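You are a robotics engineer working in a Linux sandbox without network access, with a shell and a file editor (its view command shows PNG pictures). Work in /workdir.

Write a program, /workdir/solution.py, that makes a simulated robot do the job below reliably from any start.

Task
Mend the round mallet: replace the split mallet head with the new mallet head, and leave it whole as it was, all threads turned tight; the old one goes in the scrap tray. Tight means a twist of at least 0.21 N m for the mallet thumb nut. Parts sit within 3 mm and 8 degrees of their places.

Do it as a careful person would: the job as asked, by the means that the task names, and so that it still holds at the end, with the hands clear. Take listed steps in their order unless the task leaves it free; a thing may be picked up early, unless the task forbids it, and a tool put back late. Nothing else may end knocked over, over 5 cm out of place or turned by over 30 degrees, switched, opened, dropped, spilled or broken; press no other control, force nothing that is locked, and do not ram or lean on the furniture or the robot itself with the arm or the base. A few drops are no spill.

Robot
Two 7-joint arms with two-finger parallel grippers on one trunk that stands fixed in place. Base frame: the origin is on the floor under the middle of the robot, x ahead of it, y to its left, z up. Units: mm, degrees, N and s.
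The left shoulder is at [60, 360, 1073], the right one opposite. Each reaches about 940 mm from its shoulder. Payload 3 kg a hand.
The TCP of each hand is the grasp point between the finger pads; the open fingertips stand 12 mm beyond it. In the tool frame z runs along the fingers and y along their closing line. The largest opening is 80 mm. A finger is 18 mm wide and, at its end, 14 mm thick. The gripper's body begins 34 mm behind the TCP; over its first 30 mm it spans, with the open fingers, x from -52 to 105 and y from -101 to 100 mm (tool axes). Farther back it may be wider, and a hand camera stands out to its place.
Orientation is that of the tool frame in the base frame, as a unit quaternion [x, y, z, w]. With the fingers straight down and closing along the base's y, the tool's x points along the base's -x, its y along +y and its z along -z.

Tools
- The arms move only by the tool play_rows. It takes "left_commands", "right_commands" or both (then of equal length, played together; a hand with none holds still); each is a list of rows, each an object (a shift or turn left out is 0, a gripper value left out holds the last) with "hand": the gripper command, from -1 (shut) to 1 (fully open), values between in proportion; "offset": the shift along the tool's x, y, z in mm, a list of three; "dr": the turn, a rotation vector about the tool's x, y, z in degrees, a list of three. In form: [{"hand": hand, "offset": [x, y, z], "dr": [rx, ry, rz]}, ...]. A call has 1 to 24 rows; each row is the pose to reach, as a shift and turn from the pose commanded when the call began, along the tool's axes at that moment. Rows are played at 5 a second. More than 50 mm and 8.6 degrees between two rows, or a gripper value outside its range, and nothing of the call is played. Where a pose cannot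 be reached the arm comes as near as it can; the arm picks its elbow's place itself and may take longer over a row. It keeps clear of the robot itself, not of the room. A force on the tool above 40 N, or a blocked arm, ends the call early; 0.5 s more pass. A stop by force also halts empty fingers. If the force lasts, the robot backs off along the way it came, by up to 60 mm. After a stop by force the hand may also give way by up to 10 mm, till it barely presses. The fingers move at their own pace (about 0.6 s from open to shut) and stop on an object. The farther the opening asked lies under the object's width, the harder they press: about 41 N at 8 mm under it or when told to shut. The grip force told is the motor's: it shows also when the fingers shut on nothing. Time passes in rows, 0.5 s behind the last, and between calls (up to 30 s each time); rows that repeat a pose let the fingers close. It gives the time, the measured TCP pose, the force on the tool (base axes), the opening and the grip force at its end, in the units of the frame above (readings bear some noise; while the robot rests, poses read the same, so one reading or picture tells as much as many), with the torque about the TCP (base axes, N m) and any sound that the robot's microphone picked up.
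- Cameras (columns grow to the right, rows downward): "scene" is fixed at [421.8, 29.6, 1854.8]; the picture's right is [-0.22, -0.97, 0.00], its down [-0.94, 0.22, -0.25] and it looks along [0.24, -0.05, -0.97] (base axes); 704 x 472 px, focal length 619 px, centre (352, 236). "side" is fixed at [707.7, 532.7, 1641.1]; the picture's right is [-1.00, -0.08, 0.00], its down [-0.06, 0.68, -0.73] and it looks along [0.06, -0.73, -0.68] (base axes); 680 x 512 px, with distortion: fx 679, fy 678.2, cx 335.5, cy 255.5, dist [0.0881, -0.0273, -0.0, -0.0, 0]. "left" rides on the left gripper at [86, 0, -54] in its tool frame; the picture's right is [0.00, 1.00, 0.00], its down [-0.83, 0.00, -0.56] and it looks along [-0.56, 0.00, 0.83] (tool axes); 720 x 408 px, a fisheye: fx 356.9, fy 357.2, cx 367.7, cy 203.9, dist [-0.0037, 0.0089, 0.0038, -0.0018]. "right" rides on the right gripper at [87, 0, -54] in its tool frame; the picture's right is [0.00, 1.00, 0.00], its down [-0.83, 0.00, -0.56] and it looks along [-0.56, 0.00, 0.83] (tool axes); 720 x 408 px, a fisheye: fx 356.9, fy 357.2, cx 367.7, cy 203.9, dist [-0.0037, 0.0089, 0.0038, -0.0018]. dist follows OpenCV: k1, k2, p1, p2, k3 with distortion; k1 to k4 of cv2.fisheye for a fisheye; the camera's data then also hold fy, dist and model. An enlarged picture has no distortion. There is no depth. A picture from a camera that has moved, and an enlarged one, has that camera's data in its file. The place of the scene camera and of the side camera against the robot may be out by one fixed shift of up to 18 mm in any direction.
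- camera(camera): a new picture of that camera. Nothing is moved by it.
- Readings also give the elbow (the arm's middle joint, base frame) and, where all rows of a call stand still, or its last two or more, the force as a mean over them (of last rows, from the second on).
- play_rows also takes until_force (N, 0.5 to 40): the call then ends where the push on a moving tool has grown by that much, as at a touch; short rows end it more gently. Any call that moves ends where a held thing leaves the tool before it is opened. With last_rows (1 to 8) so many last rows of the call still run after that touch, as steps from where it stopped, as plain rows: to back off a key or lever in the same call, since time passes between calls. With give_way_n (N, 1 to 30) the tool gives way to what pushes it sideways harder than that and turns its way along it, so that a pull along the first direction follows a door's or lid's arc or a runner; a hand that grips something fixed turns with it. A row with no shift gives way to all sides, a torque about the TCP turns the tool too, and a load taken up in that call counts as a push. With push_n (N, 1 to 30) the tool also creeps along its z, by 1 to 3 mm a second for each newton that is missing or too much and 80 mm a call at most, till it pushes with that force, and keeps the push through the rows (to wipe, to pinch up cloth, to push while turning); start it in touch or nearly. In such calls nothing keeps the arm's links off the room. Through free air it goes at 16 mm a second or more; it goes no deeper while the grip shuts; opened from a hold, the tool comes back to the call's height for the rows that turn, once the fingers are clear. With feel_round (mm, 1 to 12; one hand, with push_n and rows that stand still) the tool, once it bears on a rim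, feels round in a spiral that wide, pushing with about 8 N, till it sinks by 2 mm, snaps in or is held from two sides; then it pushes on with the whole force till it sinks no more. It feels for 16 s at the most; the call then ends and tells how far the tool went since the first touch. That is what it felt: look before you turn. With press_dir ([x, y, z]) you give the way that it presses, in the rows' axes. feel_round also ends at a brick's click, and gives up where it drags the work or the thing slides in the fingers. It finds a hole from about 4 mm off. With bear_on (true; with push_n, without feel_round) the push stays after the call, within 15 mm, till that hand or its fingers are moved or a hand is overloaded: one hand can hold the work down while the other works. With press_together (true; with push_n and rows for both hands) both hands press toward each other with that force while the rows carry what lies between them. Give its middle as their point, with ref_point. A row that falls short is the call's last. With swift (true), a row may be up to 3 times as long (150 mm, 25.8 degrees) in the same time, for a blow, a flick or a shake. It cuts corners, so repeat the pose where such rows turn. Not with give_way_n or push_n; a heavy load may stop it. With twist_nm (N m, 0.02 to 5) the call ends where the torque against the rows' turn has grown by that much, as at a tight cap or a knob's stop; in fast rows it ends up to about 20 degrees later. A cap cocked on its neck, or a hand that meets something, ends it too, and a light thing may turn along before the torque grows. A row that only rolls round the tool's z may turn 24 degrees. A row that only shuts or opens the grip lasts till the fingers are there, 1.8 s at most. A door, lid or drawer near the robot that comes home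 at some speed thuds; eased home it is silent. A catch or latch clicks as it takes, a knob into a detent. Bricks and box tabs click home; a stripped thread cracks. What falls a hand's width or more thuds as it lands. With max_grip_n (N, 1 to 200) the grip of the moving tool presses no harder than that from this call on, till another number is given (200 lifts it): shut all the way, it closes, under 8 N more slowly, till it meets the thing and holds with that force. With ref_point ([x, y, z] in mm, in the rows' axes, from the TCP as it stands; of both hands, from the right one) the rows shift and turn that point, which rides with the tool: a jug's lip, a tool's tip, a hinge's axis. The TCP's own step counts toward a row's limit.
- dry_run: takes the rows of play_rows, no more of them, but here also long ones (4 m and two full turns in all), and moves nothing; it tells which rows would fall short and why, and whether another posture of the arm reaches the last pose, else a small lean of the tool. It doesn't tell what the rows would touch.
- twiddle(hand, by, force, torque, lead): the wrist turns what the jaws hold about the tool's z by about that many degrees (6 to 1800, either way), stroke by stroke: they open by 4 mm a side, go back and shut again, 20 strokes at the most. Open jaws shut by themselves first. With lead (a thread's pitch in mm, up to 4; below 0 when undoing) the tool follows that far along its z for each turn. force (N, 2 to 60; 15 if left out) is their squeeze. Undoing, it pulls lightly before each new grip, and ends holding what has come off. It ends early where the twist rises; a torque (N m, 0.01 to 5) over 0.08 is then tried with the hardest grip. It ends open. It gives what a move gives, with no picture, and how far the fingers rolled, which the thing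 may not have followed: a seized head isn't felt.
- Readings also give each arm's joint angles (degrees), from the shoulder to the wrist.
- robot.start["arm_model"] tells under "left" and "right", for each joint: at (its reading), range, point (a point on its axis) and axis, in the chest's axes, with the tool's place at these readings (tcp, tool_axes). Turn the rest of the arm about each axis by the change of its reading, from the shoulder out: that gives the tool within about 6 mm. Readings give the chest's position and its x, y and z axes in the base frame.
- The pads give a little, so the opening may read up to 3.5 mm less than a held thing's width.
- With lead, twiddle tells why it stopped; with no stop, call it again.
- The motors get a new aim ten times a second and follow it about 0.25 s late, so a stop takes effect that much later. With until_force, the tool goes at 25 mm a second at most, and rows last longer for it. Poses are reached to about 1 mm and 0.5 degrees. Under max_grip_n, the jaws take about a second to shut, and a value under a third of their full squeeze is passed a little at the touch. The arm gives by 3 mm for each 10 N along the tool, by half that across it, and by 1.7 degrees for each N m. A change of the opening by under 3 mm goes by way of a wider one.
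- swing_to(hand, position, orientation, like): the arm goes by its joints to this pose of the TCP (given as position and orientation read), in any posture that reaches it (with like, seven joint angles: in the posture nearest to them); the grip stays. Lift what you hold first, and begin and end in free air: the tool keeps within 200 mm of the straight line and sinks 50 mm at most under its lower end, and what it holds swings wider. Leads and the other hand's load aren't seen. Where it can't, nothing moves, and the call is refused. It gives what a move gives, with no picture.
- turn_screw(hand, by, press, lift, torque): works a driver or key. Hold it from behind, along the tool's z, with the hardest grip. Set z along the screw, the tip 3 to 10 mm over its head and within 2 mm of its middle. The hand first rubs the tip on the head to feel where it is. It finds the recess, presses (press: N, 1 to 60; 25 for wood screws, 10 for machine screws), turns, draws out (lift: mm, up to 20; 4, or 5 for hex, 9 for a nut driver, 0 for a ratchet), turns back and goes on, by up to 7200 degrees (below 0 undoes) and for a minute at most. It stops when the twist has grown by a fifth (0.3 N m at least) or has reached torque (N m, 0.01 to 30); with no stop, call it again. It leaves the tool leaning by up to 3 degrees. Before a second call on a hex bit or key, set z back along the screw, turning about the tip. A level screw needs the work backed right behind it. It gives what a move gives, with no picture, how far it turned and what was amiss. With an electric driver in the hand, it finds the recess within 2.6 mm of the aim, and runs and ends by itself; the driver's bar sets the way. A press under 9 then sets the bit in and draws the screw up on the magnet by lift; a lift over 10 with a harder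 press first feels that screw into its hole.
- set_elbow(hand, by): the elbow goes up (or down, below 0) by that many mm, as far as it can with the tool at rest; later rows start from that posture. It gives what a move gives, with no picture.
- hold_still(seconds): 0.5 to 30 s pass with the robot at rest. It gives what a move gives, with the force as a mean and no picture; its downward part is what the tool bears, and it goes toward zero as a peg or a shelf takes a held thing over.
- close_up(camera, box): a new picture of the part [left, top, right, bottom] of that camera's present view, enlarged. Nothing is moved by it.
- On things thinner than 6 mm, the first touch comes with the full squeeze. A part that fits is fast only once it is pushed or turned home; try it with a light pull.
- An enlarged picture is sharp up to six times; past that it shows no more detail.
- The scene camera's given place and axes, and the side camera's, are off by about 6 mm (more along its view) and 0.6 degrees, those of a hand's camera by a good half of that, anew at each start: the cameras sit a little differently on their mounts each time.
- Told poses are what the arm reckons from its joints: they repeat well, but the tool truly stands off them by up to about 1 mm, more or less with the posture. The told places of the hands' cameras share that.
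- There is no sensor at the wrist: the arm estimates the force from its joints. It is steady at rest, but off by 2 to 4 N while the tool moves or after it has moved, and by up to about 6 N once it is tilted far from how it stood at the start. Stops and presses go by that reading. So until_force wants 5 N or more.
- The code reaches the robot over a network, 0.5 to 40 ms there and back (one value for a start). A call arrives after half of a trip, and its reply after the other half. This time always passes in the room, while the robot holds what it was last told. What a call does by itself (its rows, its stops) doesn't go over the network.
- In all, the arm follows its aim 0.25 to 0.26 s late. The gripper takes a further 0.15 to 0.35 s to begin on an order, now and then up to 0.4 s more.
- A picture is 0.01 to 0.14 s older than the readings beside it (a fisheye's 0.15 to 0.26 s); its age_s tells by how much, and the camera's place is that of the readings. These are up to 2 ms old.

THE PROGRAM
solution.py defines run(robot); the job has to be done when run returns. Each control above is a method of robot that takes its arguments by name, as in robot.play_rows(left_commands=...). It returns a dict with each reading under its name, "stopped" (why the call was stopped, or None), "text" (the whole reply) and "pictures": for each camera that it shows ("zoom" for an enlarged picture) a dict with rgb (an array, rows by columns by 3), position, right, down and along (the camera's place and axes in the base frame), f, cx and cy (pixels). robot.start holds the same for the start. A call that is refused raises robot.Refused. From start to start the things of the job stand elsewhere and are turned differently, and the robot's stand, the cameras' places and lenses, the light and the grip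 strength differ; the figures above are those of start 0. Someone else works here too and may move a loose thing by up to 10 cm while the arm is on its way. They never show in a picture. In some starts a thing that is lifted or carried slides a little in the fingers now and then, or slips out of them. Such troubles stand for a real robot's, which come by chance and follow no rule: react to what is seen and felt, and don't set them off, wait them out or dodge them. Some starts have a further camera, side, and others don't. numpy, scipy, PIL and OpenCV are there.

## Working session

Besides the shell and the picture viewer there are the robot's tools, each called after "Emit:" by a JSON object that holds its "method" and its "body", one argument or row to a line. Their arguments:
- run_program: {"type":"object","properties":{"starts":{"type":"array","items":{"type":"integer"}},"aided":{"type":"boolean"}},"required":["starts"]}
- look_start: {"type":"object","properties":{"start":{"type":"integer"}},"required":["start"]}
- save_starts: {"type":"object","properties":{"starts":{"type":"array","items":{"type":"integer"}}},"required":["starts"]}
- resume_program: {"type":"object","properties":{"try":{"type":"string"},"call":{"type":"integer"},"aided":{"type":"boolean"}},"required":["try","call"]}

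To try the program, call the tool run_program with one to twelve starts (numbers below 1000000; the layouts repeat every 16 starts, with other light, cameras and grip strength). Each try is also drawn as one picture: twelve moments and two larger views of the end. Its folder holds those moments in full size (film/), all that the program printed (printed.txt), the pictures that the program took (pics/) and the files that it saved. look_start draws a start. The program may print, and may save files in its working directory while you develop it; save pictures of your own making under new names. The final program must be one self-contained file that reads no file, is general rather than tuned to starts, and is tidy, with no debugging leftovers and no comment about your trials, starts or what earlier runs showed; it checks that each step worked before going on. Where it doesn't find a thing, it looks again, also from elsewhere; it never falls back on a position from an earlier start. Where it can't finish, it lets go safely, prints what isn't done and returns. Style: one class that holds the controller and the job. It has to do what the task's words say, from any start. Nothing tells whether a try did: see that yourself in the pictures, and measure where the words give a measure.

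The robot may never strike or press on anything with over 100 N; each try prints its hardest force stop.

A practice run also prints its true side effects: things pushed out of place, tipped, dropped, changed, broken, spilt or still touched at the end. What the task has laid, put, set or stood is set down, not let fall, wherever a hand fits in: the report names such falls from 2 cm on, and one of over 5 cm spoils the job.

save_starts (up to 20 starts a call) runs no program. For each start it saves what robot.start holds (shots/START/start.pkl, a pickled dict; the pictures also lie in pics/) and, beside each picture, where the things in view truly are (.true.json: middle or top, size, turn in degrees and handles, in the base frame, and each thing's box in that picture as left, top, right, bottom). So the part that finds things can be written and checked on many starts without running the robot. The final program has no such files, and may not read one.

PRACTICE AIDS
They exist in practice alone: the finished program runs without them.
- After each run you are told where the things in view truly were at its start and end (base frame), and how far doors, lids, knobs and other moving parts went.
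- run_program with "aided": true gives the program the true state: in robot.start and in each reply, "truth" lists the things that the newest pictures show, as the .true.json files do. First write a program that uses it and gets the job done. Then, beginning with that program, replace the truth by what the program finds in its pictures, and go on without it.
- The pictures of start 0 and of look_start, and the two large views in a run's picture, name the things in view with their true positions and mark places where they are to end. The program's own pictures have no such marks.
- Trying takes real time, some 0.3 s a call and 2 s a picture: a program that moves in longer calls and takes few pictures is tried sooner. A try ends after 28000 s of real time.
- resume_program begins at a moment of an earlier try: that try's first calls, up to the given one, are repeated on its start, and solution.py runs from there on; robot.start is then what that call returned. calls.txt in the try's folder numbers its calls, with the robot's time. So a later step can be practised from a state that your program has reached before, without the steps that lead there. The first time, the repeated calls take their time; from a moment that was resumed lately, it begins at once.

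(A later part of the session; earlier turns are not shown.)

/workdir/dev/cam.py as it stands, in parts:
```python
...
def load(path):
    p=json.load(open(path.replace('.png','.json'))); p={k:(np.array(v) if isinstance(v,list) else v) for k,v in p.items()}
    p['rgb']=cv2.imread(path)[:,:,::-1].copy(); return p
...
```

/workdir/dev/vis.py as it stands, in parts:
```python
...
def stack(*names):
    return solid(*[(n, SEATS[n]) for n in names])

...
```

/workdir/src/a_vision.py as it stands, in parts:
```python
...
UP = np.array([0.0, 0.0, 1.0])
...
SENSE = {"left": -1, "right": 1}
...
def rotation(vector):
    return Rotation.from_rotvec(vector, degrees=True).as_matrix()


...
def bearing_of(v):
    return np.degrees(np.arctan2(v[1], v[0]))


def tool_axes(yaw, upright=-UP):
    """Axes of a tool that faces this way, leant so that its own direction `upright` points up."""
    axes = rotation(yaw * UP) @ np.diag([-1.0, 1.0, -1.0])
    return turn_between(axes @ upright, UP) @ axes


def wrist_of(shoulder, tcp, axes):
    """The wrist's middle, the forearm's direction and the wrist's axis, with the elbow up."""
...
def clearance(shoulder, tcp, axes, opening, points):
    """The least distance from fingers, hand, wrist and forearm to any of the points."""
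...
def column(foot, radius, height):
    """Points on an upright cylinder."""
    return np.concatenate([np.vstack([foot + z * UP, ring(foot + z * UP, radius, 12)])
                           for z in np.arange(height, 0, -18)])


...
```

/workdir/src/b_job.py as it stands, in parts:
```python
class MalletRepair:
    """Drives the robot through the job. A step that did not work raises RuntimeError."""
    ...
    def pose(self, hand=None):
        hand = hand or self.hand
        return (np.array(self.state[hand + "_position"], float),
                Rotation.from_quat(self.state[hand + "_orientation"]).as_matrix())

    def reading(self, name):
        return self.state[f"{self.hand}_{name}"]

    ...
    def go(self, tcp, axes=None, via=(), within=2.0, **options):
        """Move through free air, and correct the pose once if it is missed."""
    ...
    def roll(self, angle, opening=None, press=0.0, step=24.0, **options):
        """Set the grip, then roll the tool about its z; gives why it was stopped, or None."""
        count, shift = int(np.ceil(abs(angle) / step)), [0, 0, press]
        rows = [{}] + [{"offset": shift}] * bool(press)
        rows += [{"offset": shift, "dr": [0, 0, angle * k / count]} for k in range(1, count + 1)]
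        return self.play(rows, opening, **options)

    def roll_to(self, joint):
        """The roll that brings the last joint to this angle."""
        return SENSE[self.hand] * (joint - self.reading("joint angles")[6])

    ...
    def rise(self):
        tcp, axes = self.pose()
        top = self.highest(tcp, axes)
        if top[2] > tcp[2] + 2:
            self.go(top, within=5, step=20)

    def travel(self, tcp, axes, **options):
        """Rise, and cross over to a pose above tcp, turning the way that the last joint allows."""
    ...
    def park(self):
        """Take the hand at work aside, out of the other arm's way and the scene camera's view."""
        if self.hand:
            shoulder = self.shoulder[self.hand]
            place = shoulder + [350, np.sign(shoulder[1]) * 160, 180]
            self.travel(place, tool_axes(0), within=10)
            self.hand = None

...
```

View /workdir/runs/011_start0/film.png

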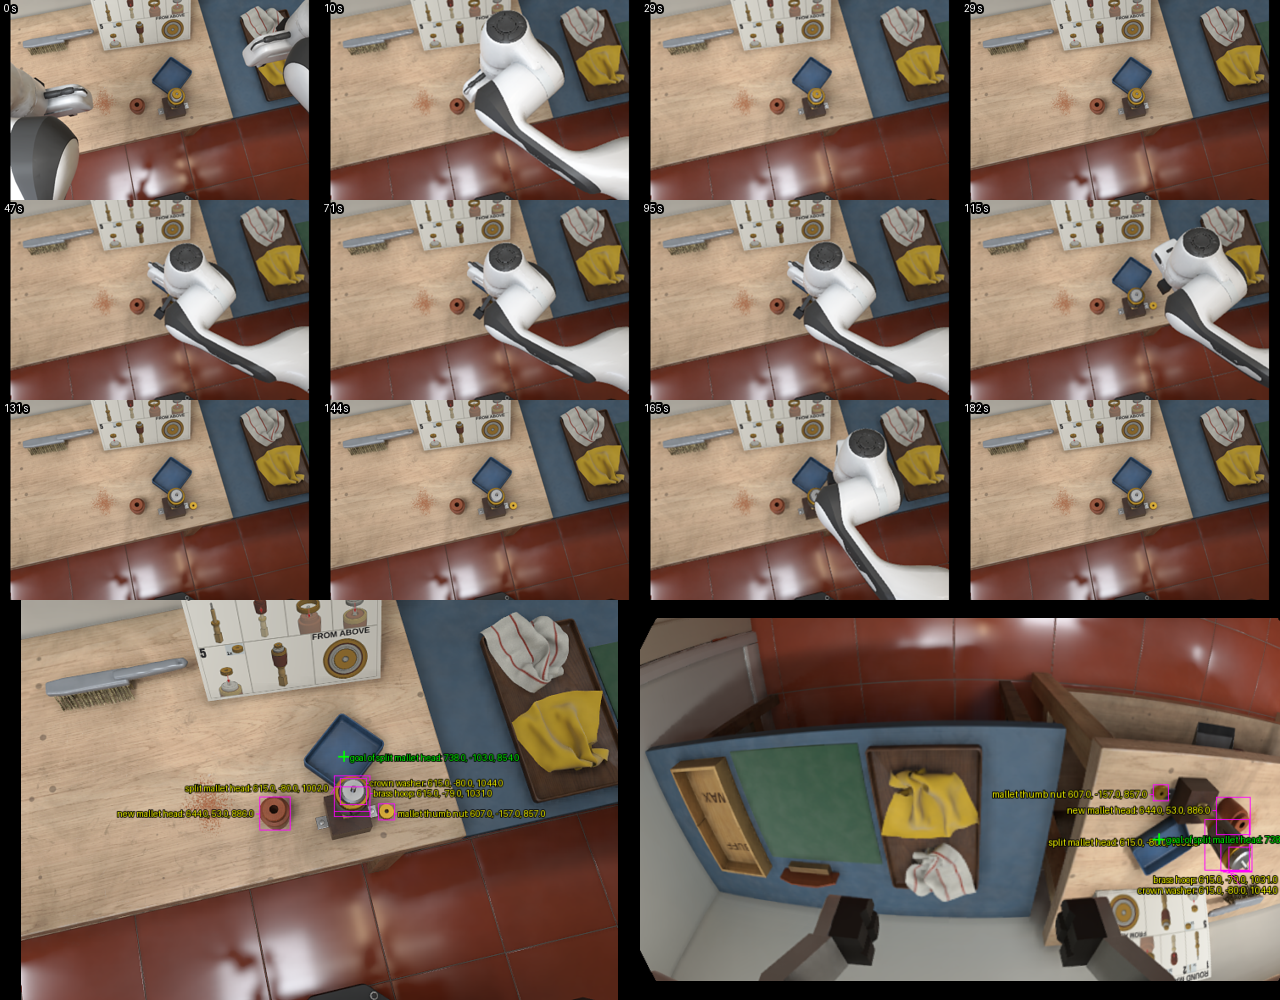

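```bash
cd /workdir && awk '/> lift_off nut/,0' runs/011_start24/trace.txt | cut -c1-230 | sed 's/\[(newhea.*(malnut/(malnut/' | head -36; echo ------ 26; awk '/> transfer washer bench/,0' runs/011_start26/trace.txt | cut -c1-230 | sed 's/\[(newhea.*(crowas/(crowas/; s/,(malnut.*//' | head -50
```

```text
  97.8    > lift_off nut
  99.3     pic#11 call 50 right zoom (malnut,[616,-80],1063),(splhea,[615,-80],966),(malhan,[615,-80],858)]
  99.3     fit#11 4 [615.5 -80.6 965.8] d [-0.2 -0.3  0. ] e0.57
  99.3     fit#11 4 [615.6 -80.4 966.2] d [-0.  -0.1 -5.6] e0.56
  99.3    < lift_off True
  99.3   > set_down bench
  99.3    > carry bench
 105.2      play r 21  [ 607.4   40.6 1109.8] F [0.5 1.  1. ] Tz -0.17 w 0.0 g 29.7 q7 -40.3 ['heard: thud', 'stopped in row 20 (right hand): the held thing left the tool; the commanded pose is now the measured one']
 105.2     !! carry RuntimeError('stopped in row 20 (right hand): the held thing left the tool; the commanded pose is now the measured one')
 105.2    !! set_down RuntimeError('stopped in row 20 (right hand): the held thing left the tool; the commanded pose is now the measured one')
 105.2   > recover nut
 106.5     play r 1  [ 608.1   39.2 1109.5] F [1.3 0.5 0.8] Tz -0.15 w 48.5 g 0.0 q7 -40.3 
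 106.5    > survey nut
 110.6     pic#12 call 55 scene wide 
 110.6     pic#13 call 56 scene zoom (malnut,[593,48],850,180),(splhea,[615,-80],966)]
 110.6     fit#13 1 [593.3  49.2 850.1] d [ 0.8 -0.8  0.3] e0.64
 110.6   > pick nut bench
 110.6    > plan nut [593.4  49.2 849.8] bench
 110.6    < plan (left,yaw-28/lean0.0)
 110.6    > calibrate
 118.4     pic#14 call 59 left zoom (malnut,[593,48],850,180),(splhea,[615,-80],966),(malhan,[615,-80],858)]
 118.4     fit#14 4 [611.8 -76.3 964.7] d [-3.9  4.1 -1.1] e0.57
 122.5     pic#15 call 62 left zoom (malnut,[593,48],850,180),(splhea,[615,-80],966),(malhan,[615,-80],858)]
 122.5     fit#15 4 [615.8 -84.7 966.1] d [ 0.2 -4.4  0.3] e0.64
 124.1     > feel_down [ 610.1  -85.2 1067.8] yaw142/lean0.2
 126.9       play l 14 {'until_force': 7} [ 610.5  -85.4 1076.4] F [ 1.8 -0.2  0.6] Tz -0.1 w 0.0 g 18.5 q7 -170.6 ["stopped in row 11 (left hand): the force on the tool changed by as much as was asked; the commanded pose now lies
 126.9     < feel_down 8.62
 134.5    > look_round
 134.5     pic#16 call 68 left wide 
 134.5    < look_round True
 134.5    > plan nut [593.4  49.2 849.8] bench
 134.5    < plan (left,yaw-28/lean0.0)
 135.9    > look_round
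 135.9     pic#17 call 70 left wide 
 135.9    < look_round False
 138.3    pic#18 call 72 left zoom (malnut,[593,48],850,180),(splhea,[615,-80],966),(malhan,[615,-80],858)]
------ 26
 122.2  > transfer washer bench
 122.2   > pick washer bench
 122.2    > plan washer [ 565.2   19.3 1038.4] bench
 122.2    < plan (left,yaw-32/lean0.0)
 127.4    > see_top washer
 127.4     pic#15 call 66 left zoom (crowas,[565,20],1038)
 127.4     fit#15 1 [ 566.2   18.7 1037. ] d [ 1.  -0.6 -1.4] e0.65
 127.4     fit#15 4 [565.2  19.1 966.4] d [-0.  -0.2  0. ] e0.62
 127.4    < see_top True
 127.4       raised 0.19 collar [565.2  19.1 966.4]
 128.7    > feel_down [ 565.2   19.1 1052.5] yaw-32/lean0.1
 131.0      play l 9 {'until_force': 7} [ 565.2   19.1 1053.1] F [ 0.  -0.6  0. ] Tz -0.01 w 60.1 g 0.0 q7 10.8 
 132.6     play l 1  [ 565.3   19.2 1053.2] F [ 0.  -0.4 -0.1] Tz -0.06 w 40.9 g 34.2 q7 10.8 
 132.6    > lift_off washer
 133.9     pic#16 call 71 left zoom (crowas,[565,20],1043)
 133.9     fit#16 3 [565.6  19.4 966.9] d [0.4 0.2 0.5] e0.49
 133.9     fit#16 3 [565.5  19.4 967. ] d [ 0.4  0.3 -4.4] e0.49
 133.9    < lift_off True
 135.5   > set_down bench
 135.5    > carry bench
 138.2     > look_round
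 138.2      pic#17 call 74 left wide 
 138.2     < look_round True
 139.7     > look_round
 139.7      pic#18 call 76 left wide 
 139.7     < look_round False
 139.7    < carry [775.  265.  850.4]
 142.0    pic#19 call 78 left zoom (crowas,[775,265],894)
 142.0    fit#19 1 [776.4 264.8 894.9] d [ 1.  -0.2 -0.3] tilt [ 0.5 -0.2] e0.60
 143.1    > feel_down [774.  265.4 857.3] yaw-6/lean0.5
 147.1      play l 19 {'until_force': 7} [774.7 265.4 865.2] F [-0.2  0.6 -0.2] Tz 0.12 w 40.9 g 34.0 q7 15.0 ["stopped in row 18 (left hand): the force on the tool changed by as much as was asked; the commanded pose now lies on t
 147.1    < feel_down 7.87
 148.2     play l 1  [774.7 265.4 865.2] F [-0.3  0.  -0.1] Tz 0.07 w 60.0 g 0.0 q7 14.7 
 149.5    pic#20 call 83 left zoom (crowas,[774,265],850)
 149.5    fit#20 1 [775.6 264.8 848.9] d [ 0.6 -0.2 -1.5] e0.45
 149.5    !! set_down RuntimeError('the washer does not stand where it was put')
 149.5   > recover washer
 150.4     play l 1  [774.  265.6 907. ] F [-1.1 -0.6  0. ] Tz 0.0 w 60.0 g 0.0 q7 13.8 
 153.3    > survey washer
 156.8     pic#21 call 87 scene wide 
 156.8     pic#22 call 88 scene zoom (crowas,[774,265],850)
 156.8     fit#22 1 [776.9 262.8 844.9] d [ 1.9  0.3 -5.5] e0.57
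 156.8   > pick washer bench
 156.8    > plan washer [774.7 262.8 850.4] bench
 156.8    < plan (left,yaw-6/lean0.0)
 161.4    > look_round
 161.4     pic#23 call 90 left wide 
 161.4    < look_round False
 163.9    pic#24 call 92 left zoom (crowas,[774,265],850)
 163.9    fit#24 1 [775.7 264.6 849.2] d [ 1.   1.8 -1.2] e0.45
```

```bash
cd /workdir && for s in 17 23 28; do echo --- $s; grep -n -B4 -A8 "lift_off hoop" runs/011_start$s/trace.txt | cut -c1-200 | sed 's/\[(newhea[^)]*),/[/; s/,(crowas.*(malhan/,(malhan/' | head -13; done; echo; grep -n -B12 -A3 "!! pick" runs/011_start17/trace.txt | cut -c1-220 | tail -17;  echo; grep -n -B12 -A12 "did not get the washer" runs/011_start23/trace.txt | cut -c1-220 | sed 's/\[(newhea.*(crowas/(crowas/; s/,(malnut.*//'| head -30
```

```text
--- 17
110- 177.3       raised 0.14 collar [666.4 -80.2 966. ]
111- 178.5    > feel_down [ 666.4  -80.2 1038.1] yaw-34/lean0.2
112- 181.7      play l 13 {'until_force': 7} [ 666.6  -80.5 1038.5] F [-2.3 -0.9  1.5] Tz 0.07 w 75.6 g 0.0 q7 4.9 
113- 183.3     play l 1  [ 666.6  -80.5 1038.6] F [-2.4 -0.4  1.5] Tz 0.11 w 55.5 g 31.9 q7 4.9 
114: 183.3    > lift_off hoop
115- 184.6     pic#23 call 99 left zoom [(brahoo,[666,-81],1030),(malhan,[665,-80],858)]
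116- 184.6     fit#23 2 [666.4 -80.  966.1] d [-0.   0.2  0.1] e0.42
117- 184.6     fit#23 2 [665.2 -79.3 973.7] d [-1.3  0.9  1.9] e0.42
118- 184.6     > feel_down [ 666.6  -80.5 1038.6] yaw-34/lean0.2
119- 186.2       play l 4 {'until_force': 7} [ 666.2  -80.7 1038.7] F [-1.6 -1.3 -0.3] Tz -0.11 w 55.5 g 32.2 q7 5.0 
120- 186.2    < lift_off False
121- 186.2    !! pick RuntimeError('the hoop sticks to the handle')
122- 186.2   > recover hoop
--- 23
110- 180.2       raised -0.16 collar [565.9 -30.2 965.6]
111- 181.4    > feel_down [ 565.9  -30.2 1037.4] yaw-36/lean0.2
112- 184.6      play l 13 {'until_force': 7} [ 565.7  -30.4 1037.9] F [1.3 1.6 1.2] Tz 0.01 w 74.8 g 0.1 q7 3.5 
113- 186.2     play l 1  [ 565.7  -30.4 1038. ] F [0.9 2.5 0.9] Tz 0.05 w 55.9 g 33.3 q7 3.5 
114: 186.2    > lift_off hoop
115- 187.5     pic#23 call 101 left zoom [(brahoo,[565,-30],1030),(malhan,[565,-30],858)]
116- 187.5     fit#23 2 [565.1 -30.7 965.8] d [-0.8 -0.5  0.2] e0.43
117- 187.5     fit#23 2 [564.2 -30.2 974. ] d [-1.7 -0.   2.7] e0.44
118- 187.5     > feel_down [ 565.7  -30.4 1038. ] yaw-36/lean0.3
119- 189.1       play l 4 {'until_force': 7} [ 565.9  -30.5 1038.3] F [ 1.1  0.2 -0.2] Tz 0.05 w 55.9 g 32.9 q7 3.5 
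120- 189.1    < lift_off False
121- 189.1    !! pick RuntimeError('the hoop sticks to the handle')
122- 189.1   > recover hoop
--- 28
110- 180.1       raised -0.04 collar [564.4 -29.1 965.9]
111- 181.3    > feel_down [ 564.4  -29.1 1037.8] yaw-36/lean0.2
112- 184.2      play l 12 {'until_force': 7} [ 564.6  -29.6 1037.9] F [-0.5  0.4  1.4] Tz 0.13 w 75.0 g 0.2 q7 5.3 
113- 185.8     play l 1  [ 564.7  -29.5 1038.3] F [-0.5  1.2  1.8] Tz 0.1 w 56.0 g 35.1 q7 5.5 
114: 185.8    > lift_off hoop
115- 187.2     pic#23 call 100 left zoom [(brahoo,[565,-30],1030),(malhan,[565,-30],858)]
116- 187.2     fit#23 2 [564.1 -28.9 966. ] d [-0.3  0.2  0.1] e0.41
117- 187.2     fit#23 2 [564.3 -28.9 973.1] d [-0.1  0.1  1.4] e0.42
118- 187.2     > feel_down [ 564.7  -29.5 1038.3] yaw-36/lean0.2
119- 188.7       play l 4 {'until_force': 7} [ 564.7  -29.3 1038.6] F [-0.8 -0.3  0.4] Tz 0.09 w 56.0 g 34.8 q7 5.5 
120- 188.7    < lift_off False
121- 188.7    !! pick RuntimeError('the hoop sticks to the handle')
122- 188.7   > recover hoop

--
266- 331.7  > transfer washer mallet
267- 331.7   > pick washer mallet
268- 331.7    > plan washer [ 700.3 -210.4  849.1] mallet
269- 331.7    < plan (right,yaw101/lean0.0)
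270- 341.4    > look_round
271- 341.4     pic#45 call 188 right wide 
272- 341.4    < look_round False
273- 343.9    pic#46 call 190 right zoom [(newhea,[665,-79],966),(brahoo,[665,-80],1024),(crowas,[701,-211],850),(malnut,[801,-210],850),(splhea,[892,-86],854),(malhan,[665,-80],858)]
274- 343.9    fit#46 1 [ 700.8 -210.6  848.5] d [ 0.4 -0.2 -0.6] e0.48
275- 344.9    > feel_down [ 700.9 -211.7  863.9] yaw101/lean0.1
276- 346.9      play r 7 {'until_force': 7} [ 705.9 -209.9  876.1] F [ 0.6  0.5 -1.1] Tz 0.05 w 59.8 g 0.1 q7 -111.8 ['the right forearm leant on something, up to 44 N', 'hardest press of base, trunk or arm so far: 44 N'
277- 346.9    < feel_down 12.19
278: 346.9    !! pick RuntimeError('the fingers met something on their way down')
279- 346.9   > recover washer
280- 347.6     play r 1  [ 705.9 -209.9  876.1] F [ 0.5  0.2 -1.1] Tz 0.02 w 59.8 g 0.1 q7 -111.8 ['the right forearm leant on something, up to 8 N', 'hardest press of base, trunk or arm so far: 44 N', 'stops so far: 1']
281- 350.7     play r 13  [ 706.3 -210.6 1109.7] F [0.8 0.4 0. ] Tz -0.14 w 59.8 g 0.0 q7 -103.7 ['the right forearm leant on something, up to 8 N', 'hardest press of base, trunk or arm so far: 44 N', 'stops so far: 1']

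277- 335.0  > transfer washer mallet
278- 335.0   > pick washer mallet
279- 335.0    > plan washer [575.7 115.6 849.6] mallet
280- 335.0    < plan (left,yaw-68/lean0.0)
281- 337.1    > look_round
282- 337.1     pic#48 call 193 left wide 
283- 337.1    < look_round False
284- 339.5    pic#49 call 195 left zoom (crowas,[636,81],850)
285- 339.5    fit#49 1 [583.6 110.7 848.7] d [ 7.9 -5.  -0.9] e0.49
286- 340.6    > feel_down [583.3 111.3 863.5] yaw-68/lean0.1
287- 342.5      play l 7 {'until_force': 7} [583.5 111.3 863.3] F [1.8 1.  1.7] Tz 0.04 w 59.7 g 0.0 q7 -40.2 
288- 344.1     play l 1  [583.6 111.3 863.4] F [1.4 1.1 1.9] Tz 0.01 w 0.0 g 22.5 q7 -40.2 
289: 344.1    !! pick RuntimeError('the fingers did not get the washer')
290- 344.1   > recover washer
291- 345.4     play l 1  [583.6 111.3 863.4] F [1.5 1.2 1.8] Tz 0.0 w 60.5 g 0.1 q7 -40.2 
292- 348.7    > survey washer
293- 352.0     pic#50 call 202 scene wide 
294- 352.0     pic#51 call 203 scene zoom (crowas,[653,71],850)
295- 352.0     fit#51 1 [654.9  71.5 847.5] d [-0.1  1.5 -2.1] e0.62
296- 352.0   > pick washer mallet
297- 352.0    > plan washer [654.4  71.2 849.6] mallet
298- 352.0    < plan (left,yaw-159/lean0.0)
299- 358.1    > look_round
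300- 358.1     pic#52 call 206 left wide 
301- 358.1     pic#53 call 207 left zoom (crowas,[653,71],850)
```

```bash
cd /workdir && ls runs/011_start17 | head -5; ls runs/011_start17/pics | sed -n 1,4p; f=$(ls runs/011_start17/pics/*.json | tail -3 | head -1); head -c 600 $f; echo; grep -h "leant\|hardest" runs/011_start*/trace.txt | cut -c1-60 | awk '{print $1}' | head -3; cat dev/p1.py | head -50; cat > dev/c1.py <<'EOF'
import sys; sys.path.insert(0,'/workdir/dev')
exec(open('/workdir/src/a_vision.py').read())
base=np.array([666.4,-80.2,850]); 
pts=np.vstack([column(base,52,50),column(base,18,116),column(base,8,215),column(base,28.6,116+72)])
import pickle
st=pickle.load(open('/workdir/shots/17/start.pkl','rb'))
for hand in SENSE:
    sh=np.array(st["chest position"])+np.array(st["arm_model"][hand]["point"][1])@np.array(st["chest axes"])
    for z in (864,876):
        tcp=np.array([700.9,-211.7,z]); ax=tool_axes(101)
        print(hand,sh,z,clearance(sh,tcp,ax,60,pts),wrist_of(sh,tcp,ax))
print(st["arm_model"]["right"])
EOF
python dev/c1.py
```

```text
calls.txt
f001.jpg
f002.jpg
f003.jpg
f004.jpg
000_left.json
000_left.png
000_right.json
000_right.png
{"position": [586.4, -114.5, 1162.8], "right": [-0.4151, 0.9097, -0.008], "down": [0.75, 0.3472, 0.5629], "along": [0.5149, 0.2277, -0.8265], "f": 1015.5, "cx": 390.5, "cy": 391.2, "age_s": 0.247}
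125.2
125.9
127.8
import sys,time,pickle,json
src=open('src/a_vision.py').read()+open('src/b_job.py').read(); exec(src)
np.set_printoptions(precision=0,suppress=True)
class R: pass
ims=[]
for k in map(int,sys.argv[1:]):
    d=f'shots/{k}'; st=pickle.load(open(d+'/start.pkl','rb')); r=R(); r.start=st
    r.camera=lambda camera:{'pictures':st['pictures']}
    T={t['name']:t for c in st['pictures'] for t in json.load(open(f'{d}/pics/000_{c}.true.json'))['things']}
    j=MalletRepair(r); j.collar=np.array(T['mallet thumb nut']['centre'])-91*UP; j.bench=850.
    j.loose['new head']=np.array(T['new mallet head']['centre'])-36*UP; j.tray=(np.array(T['mallet scrap']['top'])-4*UP,T['mallet scrap']['yaw'])
    p=j.picture('scene'); br=likeness(p,'nut'); C=max((x for z in range(840,1100,40) for x in peaks(ring_scores(p,br,RINGS['mallet'],z),z,1,0.15)),key=lambda c:c[0])[1]
    ray=unit(C+99*UP-p['position']); C=C+ray*(966-C[2])/ray[2]; C=fit(p,solid(j.mounted),C,shift=(4,4,1))[0]; j.offset['scene']=j.collar-C; p=j.picture('scene')
    j.map_clutter(p,j.map_bench(p))
    j.hand=min(SENSE,key=lambda s:apart(j.shoulder[s],j.collar)); j.calibrated={j.hand}
    im=np.clip(from_above(p,p['rgb'][:,:,::-1].copy(),850.),0,255); im[j.room<1]//=2
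    cell=lambda q:tuple(int(v) for v in((q[:2]-MAP[0,0])/CELL)[::-1])
    for q in j.clutter: cv2.circle(im,cell(q),1,(0,0,255),-1)
    out=[]; t=time.time()
    for part,goal in [('nut','bench'),('washer','bench'),('hoop','bench'),('split head','tray'),('new head','mallet'),('hoop','mallet'),('washer','mallet'),('nut','mallet')]:
        foot=j.loose[part] if goal=='mallet' else j.collar+SEAT[part]*UP
        try: h,axes=j.plan(part,foot,goal)
        except RuntimeError as e: out.append(str(e)); break
        j.hand=h; j.calibrated.add(h); up=UP@axes
        if goal!='mallet':
            j.mounted.remove(part); c,foot,axes=j.stance(h,part,up,j.places(part,goal))
        tcp=j.grasp_point(part,foot,up); gap=clearance(j.shoulder[h],tcp,axes,GRIP[part][1]+18,j.obstacles(part))
        out.append('%s:%s l%d y%d g%d s%d'%(part[:2],h[0],np.degrees(np.arcsin(up[0])).round(),bearing_of(-axes[:,0]),gap,np.linalg.norm(wrist_of(j.shoulder[h],tcp,axes)[0]-j.shoulder[h])))
        if goal=='mallet': j.loose.pop(part); j.mounted.append(part)
        else: j.loose[part]=foot; cv2.circle(im,cell(foot),int(RADIUS[part]/CELL),(0,255,0),1)
    print(k,' | '.join(out[:5]+[o[:4] for o in out[5:]]),'%.1fs'%(time.time()-t)); ims.append(im[::-1,::-1])
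while len(ims)%4: ims.append(0*ims[0])
cv2.imwrite('dev/o.png',np.vstack([np.hstack(ims[i:i+4]) for i in range(0,len(ims),4)]))
left [  60.  360. 1073.] 864 -29.805744944787502 (array([ 635.23040401, -153.12095799, 1071.        ]), array([-0.73098306,  0.65205651,  0.20121153]), array([0.66567093, 0.74624541, 0.        ]))
left [  60.  360. 1073.] 876 -23.62182839476974 (array([ 635.23040401, -153.12095799, 1083.        ]), array([-0.73323181,  0.65406245,  0.1859393 ]), array([0.66567093, 0.74624541, 0.        ]))
right [  60. -360. 1073.] 864 32.62227142458008 (array([ 615.1653137 , -231.53843654, 1071.        ]), array([-0.68346892, -0.15815017,  0.7126421 ]), array([-0.22543678,  0.9742578 ,  0.        ]))
right [  60. -360. 1073.] 876 34.12055968033019 (array([ 615.1653137 , -231.53843654, 1083.        ]), array([-0.69804792, -0.16152365,  0.69759531]), array([-0.22543678,  0.9742578 ,  0.        ]))
{'at': [5.42, -25.6, 4.82, 115.91, 2.09, 89.7, 9.76], 'range': [[-164.0, 164.0], [-99.0, 99.0], [-164.0, 164.0], [6.0, 174.0], [-164.0, 164.0], [-33.0, 179.0], [-209.0, 119.0]], 'point': [[60.0, -360.0, 0.0], [60.0, -360.0, 0.0], [-75.9, -372.9, 285.0], [-2.8, -359.0, 320.5], [375.7, -290.9, 400.3], [375.7, -290.9, 400.3], [462.3, -276.0, 293.2]], 'axis': [[0.0, 0.0, 1.0], [-0.0945, 0.9955, 0.0], [-0.4301, -0.0408, 0.9018], [-0.1696, 0.9849, -0.0363], [0.9855, 0.1694, -0.0068], [-0.1694, 0.9855, 0.0002], [-0.0016, -0.0001, -1.0]], 'slides': [False, False, False, False, False, False, False], 'tcp': [462.1, -276.0, 193.2], 'tool_axes': [[-1.0, 0.0, 0.0016], [0.0, 1.0, -0.0001], [-0.0016, -0.0001, -1.0]]}
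```

View /workdir/runs/011_start17/film.png

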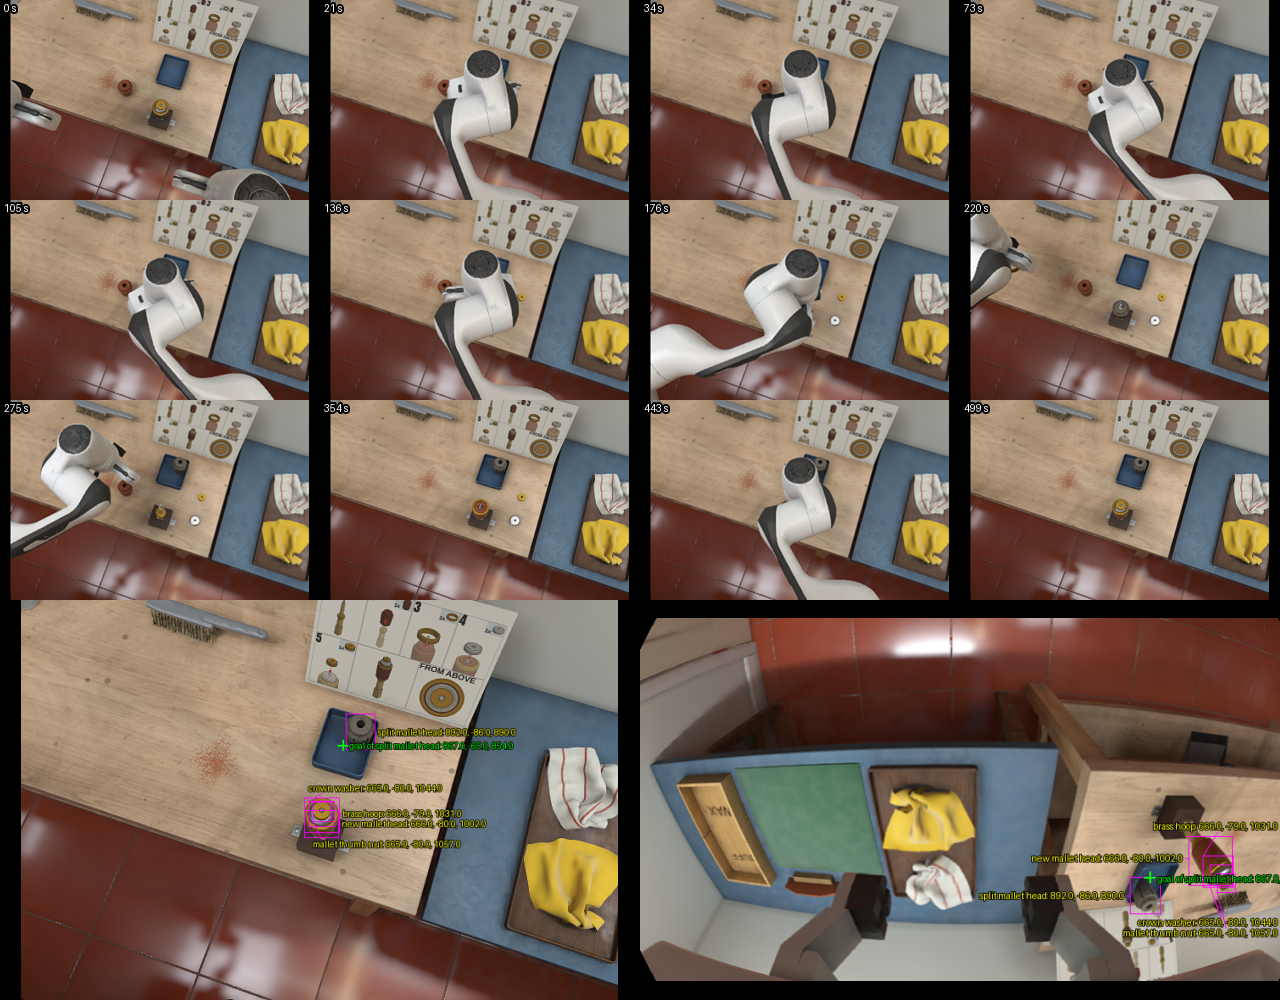

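```bash
cd /workdir && sed -n 188,194p runs/011_start17/calls.txt && cp solution.py /tmp/sol_dev.py && cat > solution.py <<'EOF'
import numpy as np, cv2
def run(robot):
    st = robot.start
    print(st["text"])
    for cam in ("scene", "side", "left", "right"):
        try:
            p = robot.camera(camera=cam)["pictures"][cam]
            cv2.imwrite("v_%s.png" % cam, p["rgb"][:, :, ::-1])
        except Exception as e: print(cam, e)
    p = robot.close_up(camera="scene", box=[300, 120, 620, 440])["pictures"]["zoom"]
    cv2.imwrite("v_zoom.png", p["rgb"][:, :, ::-1])
EOF
```

```text
188 341.4 s camera
189 343.9 s play_rows
190 343.9 s close_up
191 344.9 s play_rows
192 346.9 s play_rows
193 347.6 s play_rows
194 350.7 s play_rows
```

Emit:
{"method": "resume_program", "body": {
  "try": "011_start17",
  "call": 192
}}

```text
start 17: the program ran to its end; ended at 347 s after 5 calls; force stops 0; side effects: mallet hoop is still touched; picture: runs/012_start17/film.png
truly, at the start (base frame, mm): new mallet head middle [732.0, 90.0, 886.0], turned 161.0 degrees; brass hoop middle [665.0, -80.0, 1031.0], turned -90.0 degrees; crown washer middle [665.0, -80.0, 1044.0], turned -90.0 degrees; mallet thumb nut middle [665.0, -80.0, 1057.0], turned -90.0 degrees; split mallet head middle [665.0, -80.0, 1002.0], turned -90.0 degrees; mallet scrap top [867.0, -65.0, 854.0], turned 91.0 degrees; mallet handle middle [665.0, -80.0, 961.0], turned -90.0 degrees
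truly, at the end (base frame, mm): new mallet head middle [668.0, -79.0, 1002.0], turned 147.0 degrees; brass hoop middle [670.0, -78.0, 1031.0], turned -90.0 degrees; crown washer middle [701.0, -211.0, 856.0], turned 4.0 degrees; mallet thumb nut middle [801.0, -210.0, 857.0], turned 28.0 degrees; split mallet head middle [892.0, -86.0, 890.0], turned -81.0 degrees; mallet scrap top [867.0, -65.0, 854.0], turned 91.0 degrees; mallet handle middle [667.0, -79.0, 962.0], turned -90.0 degrees; scrap tray middle [867.0, -65.0, 865.0], turned 91.0 degrees; leaflet middle [1069.0, -116.0, 965.0], turned -90.0 degrees; yellow waxing cloth middle [746.0, -616.0, 759.0], its own corners [[740.0, -629.0, 746.0], [678.0, -679.0, 749.0], [839.0, -721.0, 767.0], [811.0, -501.0, 758.0]], 47% lying open; right side bench drawer middle [807.0, 178.0, 711.0], slid to 0.0 (shut 0.0, open 385.0); washing tray middle [830.0, -610.0, 751.0], turned -90.0 degrees
truly, parts that move: right side bench drawer slides from 0 (shut) to 385 (open) mm: 0 at the start, 0 to 0 on the way, 0 at the end
time_s: 346.9
left_position: [409.0, 519.3, 1254.2]
left_orientation: [0.002, 1.0, -0.001, 0.002]
left_force: [-0.9, 0.1, -0.1]
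left_torque: [-0.18, 0.04, -0.06]
left_gripper_width: 74.7
left_finger_force: 0.0
left_joint angles: [-4.4, -32.0, -14.5, 121.8, -7.5, 89.2, -16.9]
left_elbow: [-41.0, 373.0, 1382.9]
right_position: [705.8, -210.0, 876.1]
right_orientation: [0.77, -0.637, 0.003, -0.012]
right_force: [0.6, 0.5, -1.1]
right_torque: [-0.13, 0.29, 0.05]
right_gripper_width: 59.8
right_finger_force: 0.0
right_joint angles: [-126.8, -44.7, 133.0, 99.7, 40.9, 52.7, -111.8]
right_elbow: [265.0, -186.1, 1258.0]
right joints allow a turn about the tool's z of: [240.0, -110.0]
the right forearm leant on something, up to 44 N
chest position: [-0.3, 0.0, 1073.0]
chest axes: [[1.0, 0.0, 0.0003], [0.0, 1.0, 0.0], [-0.0003, 0.0, 1.0]]
hardest press of base, trunk or arm so far: 44 N
stops so far: 1
stopped in row 7 (right hand): the arm was blocked (forearm on something outside); the commanded pose is now the measured one
```

```bash
cd /workdir && cp /tmp/sol_dev.py solution.py && ls runs/012_start17/*.png && python -c "
import cv2,numpy as np,glob
ims=[cv2.resize(cv2.imread(f),None,fx=420/cv2.imread(f).shape[0],fy=420/cv2.imread(f).shape[0]) for f in ['runs/012_start17/v_zoom.png','runs/012_start17/v_left.png']]
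cv2.imwrite('dev/o.png',np.hstack(ims))"; grep -h "q7" runs/011_start17/trace.txt | grep twist | cut -c1-140 | head -12
```

```text
runs/012_start17/film.png
runs/012_start17/v_left.png
runs/012_start17/v_right.png
runs/012_start17/v_scene.png
runs/012_start17/v_side.png
runs/012_start17/v_zoom.png
 417.9    play r 14 {'twist_nm': 0.25} [ 665.9  -79.2 1068.4] F [-0.2 -0.1 -0.7] Tz -0.03 w 29.1 g 31.9 q7 83.6 ['hardest press of base, tru
 426.5    play r 14 {'twist_nm': 0.25} [ 665.7  -79.  1066.6] F [ 1.3 -0.8 -1.9] Tz -0.09 w 29.1 g 32.1 q7 83.6 ['hardest press of base, tru
 435.1    play r 14 {'twist_nm': 0.25} [ 665.7  -78.4 1066.8] F [ 0.7  0.1 -0.2] Tz 0.03 w 29.1 g 31.8 q7 83.7 ['hardest press of base, trun
 443.1    play r 14 {'twist_nm': 0.25} [ 665.5  -78.5 1065.7] F [ 0.1 -0.1 -0.3] Tz -0.01 w 28.8 g 31.9 q7 83.9 ['hardest press of base, tru
 451.9    play r 14 {'twist_nm': 0.25} [ 665.2  -78.6 1064.2] F [ 0.1 -0.9  0.4] Tz -0.15 w 28.8 g 32.3 q7 84.0 ['hardest press of base, tru
 460.5    play r 14 {'twist_nm': 0.25} [ 665.6  -78.5 1063.6] F [-1.1 -0.9 -1.2] Tz -0.06 w 29.1 g 32.4 q7 83.4 ['hardest press of base, tru
 468.9    play r 14 {'twist_nm': 0.25} [ 665.8  -79.3 1062.5] F [0.4 0.2 0.6] Tz 0.06 w 29.1 g 32.2 q7 83.7 ['hardest press of base, trunk o
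 477.1    play r 14 {'twist_nm': 0.25} [ 665.1  -78.1 1062.5] F [-2.4  0.2 -0.3] Tz 0.12 w 29.1 g 32.2 q7 83.4 ['hardest press of base, trun
 483.6    play r 14 {'twist_nm': 0.25} [ 665.7  -79.1 1063. ] F [-0.6 -1.5  0.5] Tz -0.18 w 29.1 g 31.7 q7 -142.4 ['hardest press of base, t
 491.9     play r 23 {'twist_nm': 0.32} [ 665.1  -78.6 1063.4] F [-0.1  1.1 -1.9] Tz 0.1 w 28.8 g 32.2 q7 -38.0 ['hardest press of base, tru
```

View /workdir/dev/o.png

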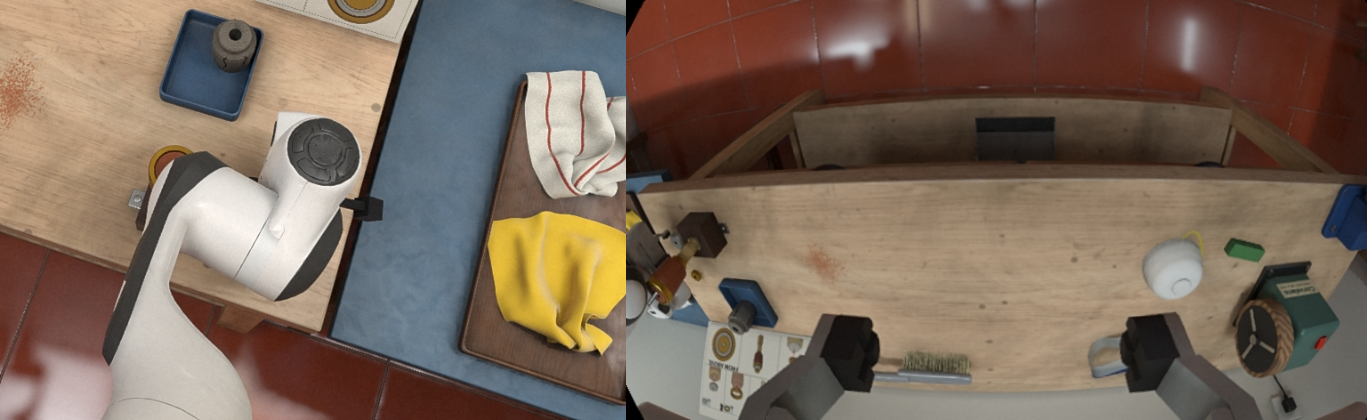

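```bash
cd /workdir && cat src/a_vision.py src/b_job.py > solution.py && cat >> solution.py <<'EOF'

def run(robot):
    j = MalletRepair(robot); j.collar = np.array([665., -80, 966]); j.touched = {"left": 966, "right": 966}
    def show(tag):
        tcp, ax = j.pose(); sh = j.shoulder[j.hand]
        print("%-12s %5.1f" % (tag, j.state["time_s"]), np.round(j.reading("joint angles")).astype(int), "bear %d" % bearing_of(tcp - sh), "elb", np.round(j.reading("elbow")).astype(int))
    def goto(x, y, q7=0, z=None):
        p = np.array([x, y, 900.]); ax = tool_axes(bearing_of(p - j.shoulder[j.hand]) - SENSE[j.hand] * q7)
        j.travel(p, ax); show("at %d,%d" % (x, y))
        if z: j.go(np.array([x, y, z])); show(" down")
    def elbow(by):
        j.state = robot.set_elbow(hand=j.hand, by=by); show(" elbow%+d" % by)
    j.hand = "left"; show("start"); j.park(); j.hand = "left"; show("park")
    j.hand = "right"; show("start"); j.park(); j.hand = "right"; show("park")
    goto(665, -80)
    j.roll(j.roll_to(-188)); show("roll"); j.roll(j.roll_to(100)); show("roll"); j.roll(j.roll_to(-188)); show("roll")
    goto(800, -210, 0, 960); goto(665, -80); goto(700, -210, -90, 960)
    j.park(); j.hand = "right"; show("park")
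    goto(665, -80); j.park(); j.hand = "right"; show("park")
    goto(700, -210, -90, 960); elbow(150); j.rise(); show("rise"); goto(560, -200, 0, 960); elbow(150); goto(600, 100, 0, 960); elbow(150)
    j.park(); j.hand = "right"; show("park"); elbow(150)
    for hand, sg in (("right", -1), ("left", 1)):
        j.hand = hand
        for k in range(4):
            z = np.array([0, -sg, 0.]); x = rotation(90 * k * z) @ UP; ax = np.stack([x, np.cross(z, x), z], 1)
            try:
                j.state = robot.swing_to(hand=hand, position=[480, sg * 60, 1250], orientation=Rotation.from_matrix(ax).as_quat().tolist(), like=[0, 0, 0, 100, 0, 90, -40]); show("hand %d" % k)
            except robot.Refused as e: print(hand, k, str(e)[:200])
            if k == 0: break
EOF
```

```text
(no output)
```

Emit:
{"method": "run_program", "body": {
  "starts": [17],
  "aided": true
}}

```text
start 17: the program ran to its end; ended at 86 s after 34 calls; force stops 0; side effects: none; picture: runs/013_start17/film.png
truly, at the start (base frame, mm): new mallet head middle [732.0, 90.0, 886.0], turned 161.0 degrees; brass hoop middle [665.0, -80.0, 1031.0], turned -90.0 degrees; crown washer middle [665.0, -80.0, 1044.0], turned -90.0 degrees; mallet thumb nut middle [665.0, -80.0, 1057.0], turned -90.0 degrees; split mallet head middle [665.0, -80.0, 1002.0], turned -90.0 degrees; mallet scrap top [867.0, -65.0, 854.0], turned 91.0 degrees; mallet handle middle [665.0, -80.0, 961.0], turned -90.0 degrees
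truly, at the end (base frame, mm): new mallet head middle [732.0, 90.0, 886.0], turned 161.0 degrees; brass hoop middle [665.0, -80.0, 1031.0], turned -90.0 degrees; crown washer middle [665.0, -80.0, 1044.0], turned -90.0 degrees; mallet thumb nut middle [665.0, -80.0, 1057.0], turned -90.0 degrees; split mallet head middle [665.0, -80.0, 1002.0], turned -90.0 degrees; mallet scrap top [867.0, -65.0, 854.0], turned 91.0 degrees; mallet handle middle [665.0, -80.0, 961.0], turned -90.0 degrees
truly, parts that move: right side bench drawer slides from 0 (shut) to 385 (open) mm: 0 at the start, 0 to 0 on the way, 0 at the end
start          0.0 [ 10 -16   9 104   3  92  19] bear -21 elb [  46  349 1399]
park           2.8 [ -2 -32 -16 122  -9  89 -16] bear 24 elb [ -42  380 1383]
start          2.8 [  5 -26   5 116   2  90  10] bear 11 elb [  -3 -359 1393]
park           4.9 [ -3 -32 -15 122  -8  89 -16] bear -24 elb [ -41 -376 1383]
at 665,-80     9.9 [18 20  8 85 -3 75  2] bear 24 elb [ 234 -290 1340]
roll          12.2 [  -1   23   32   85  -13   75 -183] bear 24 elb [ 249 -319 1337]
roll          15.3 [27 20 -2 85  0 74 93] bear 24 elb [ 229 -279 1340]
roll          18.6 [  -1   23   32   85  -13   75 -181] bear 24 elb [ 249 -320 1336]
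at 800,-210   25.4 [11 44  0 49  0 87  0] bear 11 elb [ 334 -305 1243]
 down         26.9 [13 45 -3 68  2 67 -1] bear 11 elb [ 335 -300 1239]
at 665,-80    30.9 [23 20  3 86 -1 74  0] bear 24 elb [ 230 -285 1342]
at 700,-210   33.9 [  6  18   8  88  -2  74 -88] bear 13 elb [ 235 -329 1347]
 down         35.4 [  6  25   8 101  -4  54 -87] bear 13 elb [ 266 -326 1324]
park          41.3 [-16 -30  -6 122  -3  89 -22] bear -24 elb [ -29 -343 1387]
at 665,-80    47.3 [ 8 21 20 85 -7 75  4] bear 24 elb [ 240 -305 1340]
park          51.0 [-14 -31  -7 122  -4  89 -20] bear -24 elb [ -34 -347 1386]
at 700,-210   54.6 [  9  18   5  88  -2  74 -89] bear 13 elb [ 235 -325 1347]
 down         56.1 [  9  25   5 100  -3  54 -88] bear 13 elb [ 266 -321 1324]
 elbow+150    56.9 [  9  25   5 100  -3  54 -88] bear 13 elb [ 266 -321 1324]
rise          59.3 [  8  18   6  88  -2  74 -89] bear 13 elb [ 235 -327 1347]
at 560,-200   62.4 [ 13  -6   5 119   1  66  -1] bear 17 elb [ 109 -342 1395]
 down         63.9 [ 12   4   5 131   0  45   0] bear 17 elb [ 162 -330 1382]
 elbow+150    64.8 [ 12   4   5 131   0  45   0] bear 17 elb [ 162 -330 1382]
at 600,100    69.6 [29 31 16 70 -9 81  4] bear 40 elb [ 251 -227 1302]
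 down         71.2 [ 29  36  15  84 -10  62   6] bear 40 elb [ 269 -221 1282]
 elbow+150    72.0 [ 29  36  15  84 -10  62   6] bear 40 elb [ 269 -221 1282]
park          79.0 [ -4 -32 -15 122  -8  89 -16] bear -24 elb [ -43 -375 1383]
 elbow+150    79.9 [ -4 -32 -15 122  -8  89 -16] bear -24 elb [ -42 -375 1383]
hand 0        83.0 [ 42 -20 -23 136  93  69  61] bear 35 elb [  52 -411 1396]
hand 0        86.1 [ 42 -20 -23 136  92  69  61] bear -35 elb [  52  409 1396]
```

```bash
cd /workdir && cp /tmp/sol_dev.py solution.py; grep -l "left the tool" runs/*/trace.txt runs/*/printed.txt 2>/dev/null; for s in 0 16; do tail -22 runs/009_start$s/trace.txt | cut -c1-170 | grep -v "^  \|^Trace" | head -9; done; echo; for s in 17 18 21 23 26 28; do echo "== $s"; grep "tilt" runs/011_start$s/trace.txt | awk '{$1="";print}' | sed 's/fit#//; s/ 1 \[[^]]*\]//' | tr '\n' ';' | tr -s ' '; echo; done
```

```text
runs/011_start0/trace.txt
runs/011_start24/trace.txt
runs/005_start0/printed.txt
runs/011_start0/printed.txt
runs/011_start24/printed.txt
KeyError: 'foot_top_z'
 124.2  END {'scene': array([-8.1, -8.3, -1.3]), 'right': array([ 0. , -0.7,  4. ]), 'left': array([0., 0., 0.]), 'side': array([0., 0., 0.])} [616.4 -80.7 965.8] {'new h
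KeyError: 'foot_top_z'
 154.9  END {'scene': array([2.7, 3.6, 7.7]), 'right': array([-2.6,  3.9,  3.4]), 'left': array([0., 0., 0.]), 'side': array([0., 0., 0.])} [614.7 -79.9 965.7] {'new head

== 17
 13 d [ 0.2 0.8 -0.3] tilt [0.5 0. ] e0.62; 18 d [0. 0.9 0.4] tilt [ 0.6 -0.4] e0.55; 29 d [-0.4 -0.1 0. ] tilt [-0.5 0.5] e0.55; 34 d [-1.2 0. 2. ] tilt [-0. 0.2] e0.51; 38 d [ 0.3 -0.8 -0.4] tilt [-0. 0.6] e0.67; 43 d [ 0.3 -0.6 -0.1] tilt [0.1 0.6] e0.68; 53 d [ 1.1 0.2 -1.1] tilt [-0. -0.4] e0.72; 57 d [ 0.5 0.6 -1.1] tilt [ 0.3 -0.3] e0.73;
== 18
 13 d [-0.1 -0.8 -0.4] tilt [ 0.3 -0.5] e0.66; 18 d [-0.1 -0. 0.2] tilt [ 0.8 -0.1] e0.62; 23 d [-0.1 -1.1 0.2] tilt [0.5 0. ] e0.63; 28 d [ 0.5 -0.5 -0.3] tilt [-0.1 -0.8] e0.47; 32 d [1.1 0.3 0.2] tilt [-0.2 -0.8] e0.63; 36 d [ 1.4 -0.1 0.3] tilt [ 0.2 -0.4] e0.68; 41 d [ 1.3 -0.1 -0.6] tilt [ 0. -0.4] e0.73; 45 d [ 1.4 -0.9 0. ] tilt [ 1. -0.3] e0.75;
== 21
 15 d [ 1. -1.3 0.7] tilt [0.1 0. ] e0.62; 23 d [-0.1 -1.2 -2.4] tilt [ 0.5 -0.3] e0.61; 28 d [-1.8 -0.2 0.5] tilt [-0.3 -0.7] e0.56; 38 d [ 0.2 0.3 -1.3] tilt [-0.2 0.1] e0.49; 42 d [ 0.3 -0.1 0.4] tilt [-0.1 -0.3] e0.59; 43 d [-0.3 -0.3 0. ] tilt [-0.1 -0.3] e0.59; 51 d [-0.5 -1.1 0.5] tilt [-0.5 -0.5] e0.67; 55 d [ 0.4 -1. 0.4] tilt [-0.4 -0.1] e0.68; 60 d [ 0.9 -0.2 -0.2] tilt [0.3 0.5] e0.74;
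== 23
 13 d [1.1 0.3 0.1] tilt [ 0.5 -0.3] e0.68; 20 d [-0.6 -1. -0.4] tilt [-0.1 0.2] e0.61; 28 d [-1. -0.7 0.9] tilt [-0. -0.3] e0.57; 33 d [-0.3 -0.8 0.6] tilt [ 0. -0.5] e0.51; 40 d [-1.1 0.6 1.4] tilt [-0.2 -0.6] e0.63; 46 d [-0.6 -0.5 0.6] tilt [-0.3 -0.3] e0.65; 55 d [ 0.1 -1.4 0.2] tilt [ 0. -0.1] e0.68; 60 d [-0.5 -0.1 0.7] tilt [0.7 0. ] e0.70; 61 d [ 0.3 -0.3 -0.2] tilt [-0.2 0.1] e0.71;
== 26
 13 d [ 0.9 -0.7 -0.3] tilt [ 0.5 -1.5] e0.65; 19 d [ 1. -0.2 -0.3] tilt [ 0.5 -0.2] e0.60; 46 d [ 0.5 -1.2 -0.3] tilt [0.2 0.2] e0.60; 57 d [ 0.4 -0. 0. ] tilt [-0. 0.2] e0.58; 62 d [-0.2 -0.2 -0.1] tilt [ 0.3 -0.4] e0.48; 66 d [-0.6 -0.8 0.7] tilt [0.8 0.3] e0.64; 74 d [0.2 0.5 0. ] tilt [0.1 0.2] e0.65; 78 d [0.2 0.4 0.9] tilt [ 0.4 -0.1] e0.71; 79 d [-0.2 -0.3 -0.3] tilt [ 0.1 -0.1] e0.71; 80 d [-0. 0.2 0.2] tilt [-0.1 0.3] e0.71; 85 d [ 0.2 -0.6 0.5] tilt [ 0.8 -0.5] e0.75;
== 28
 13 d [ 0.9 -1.7 -0.5] tilt [0.7 0.6] e0.67; 18 d [-0.2 -0.6 0.4] tilt [0.2 0.3] e0.60; 28 d [ 0.2 -0.6 0.3] tilt [0.3 0.2] e0.58; 33 d [ 0.4 -0.3 -0.4] tilt [ 0.5 -0.2] e0.52; 37 d [ 0.5 -1. -0.3] tilt [0.5 0.2] e0.63; 41 d [-0.2 -0.3 0.2] tilt [0.4 0.3] e0.68; 52 d [ 2.2 0.3 -0.7] tilt [0.3 0.1] e0.77; 53 d [ 0.2 -0.2 0.2] tilt [-0.2 0.1] e0.77; 54 d [-0.1 0.2 -0.2] tilt [-0.3 0. ] e0.77; 59 d [ 1.2 -0.6 -0.3] tilt [0.8 0.8] e0.76;
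```

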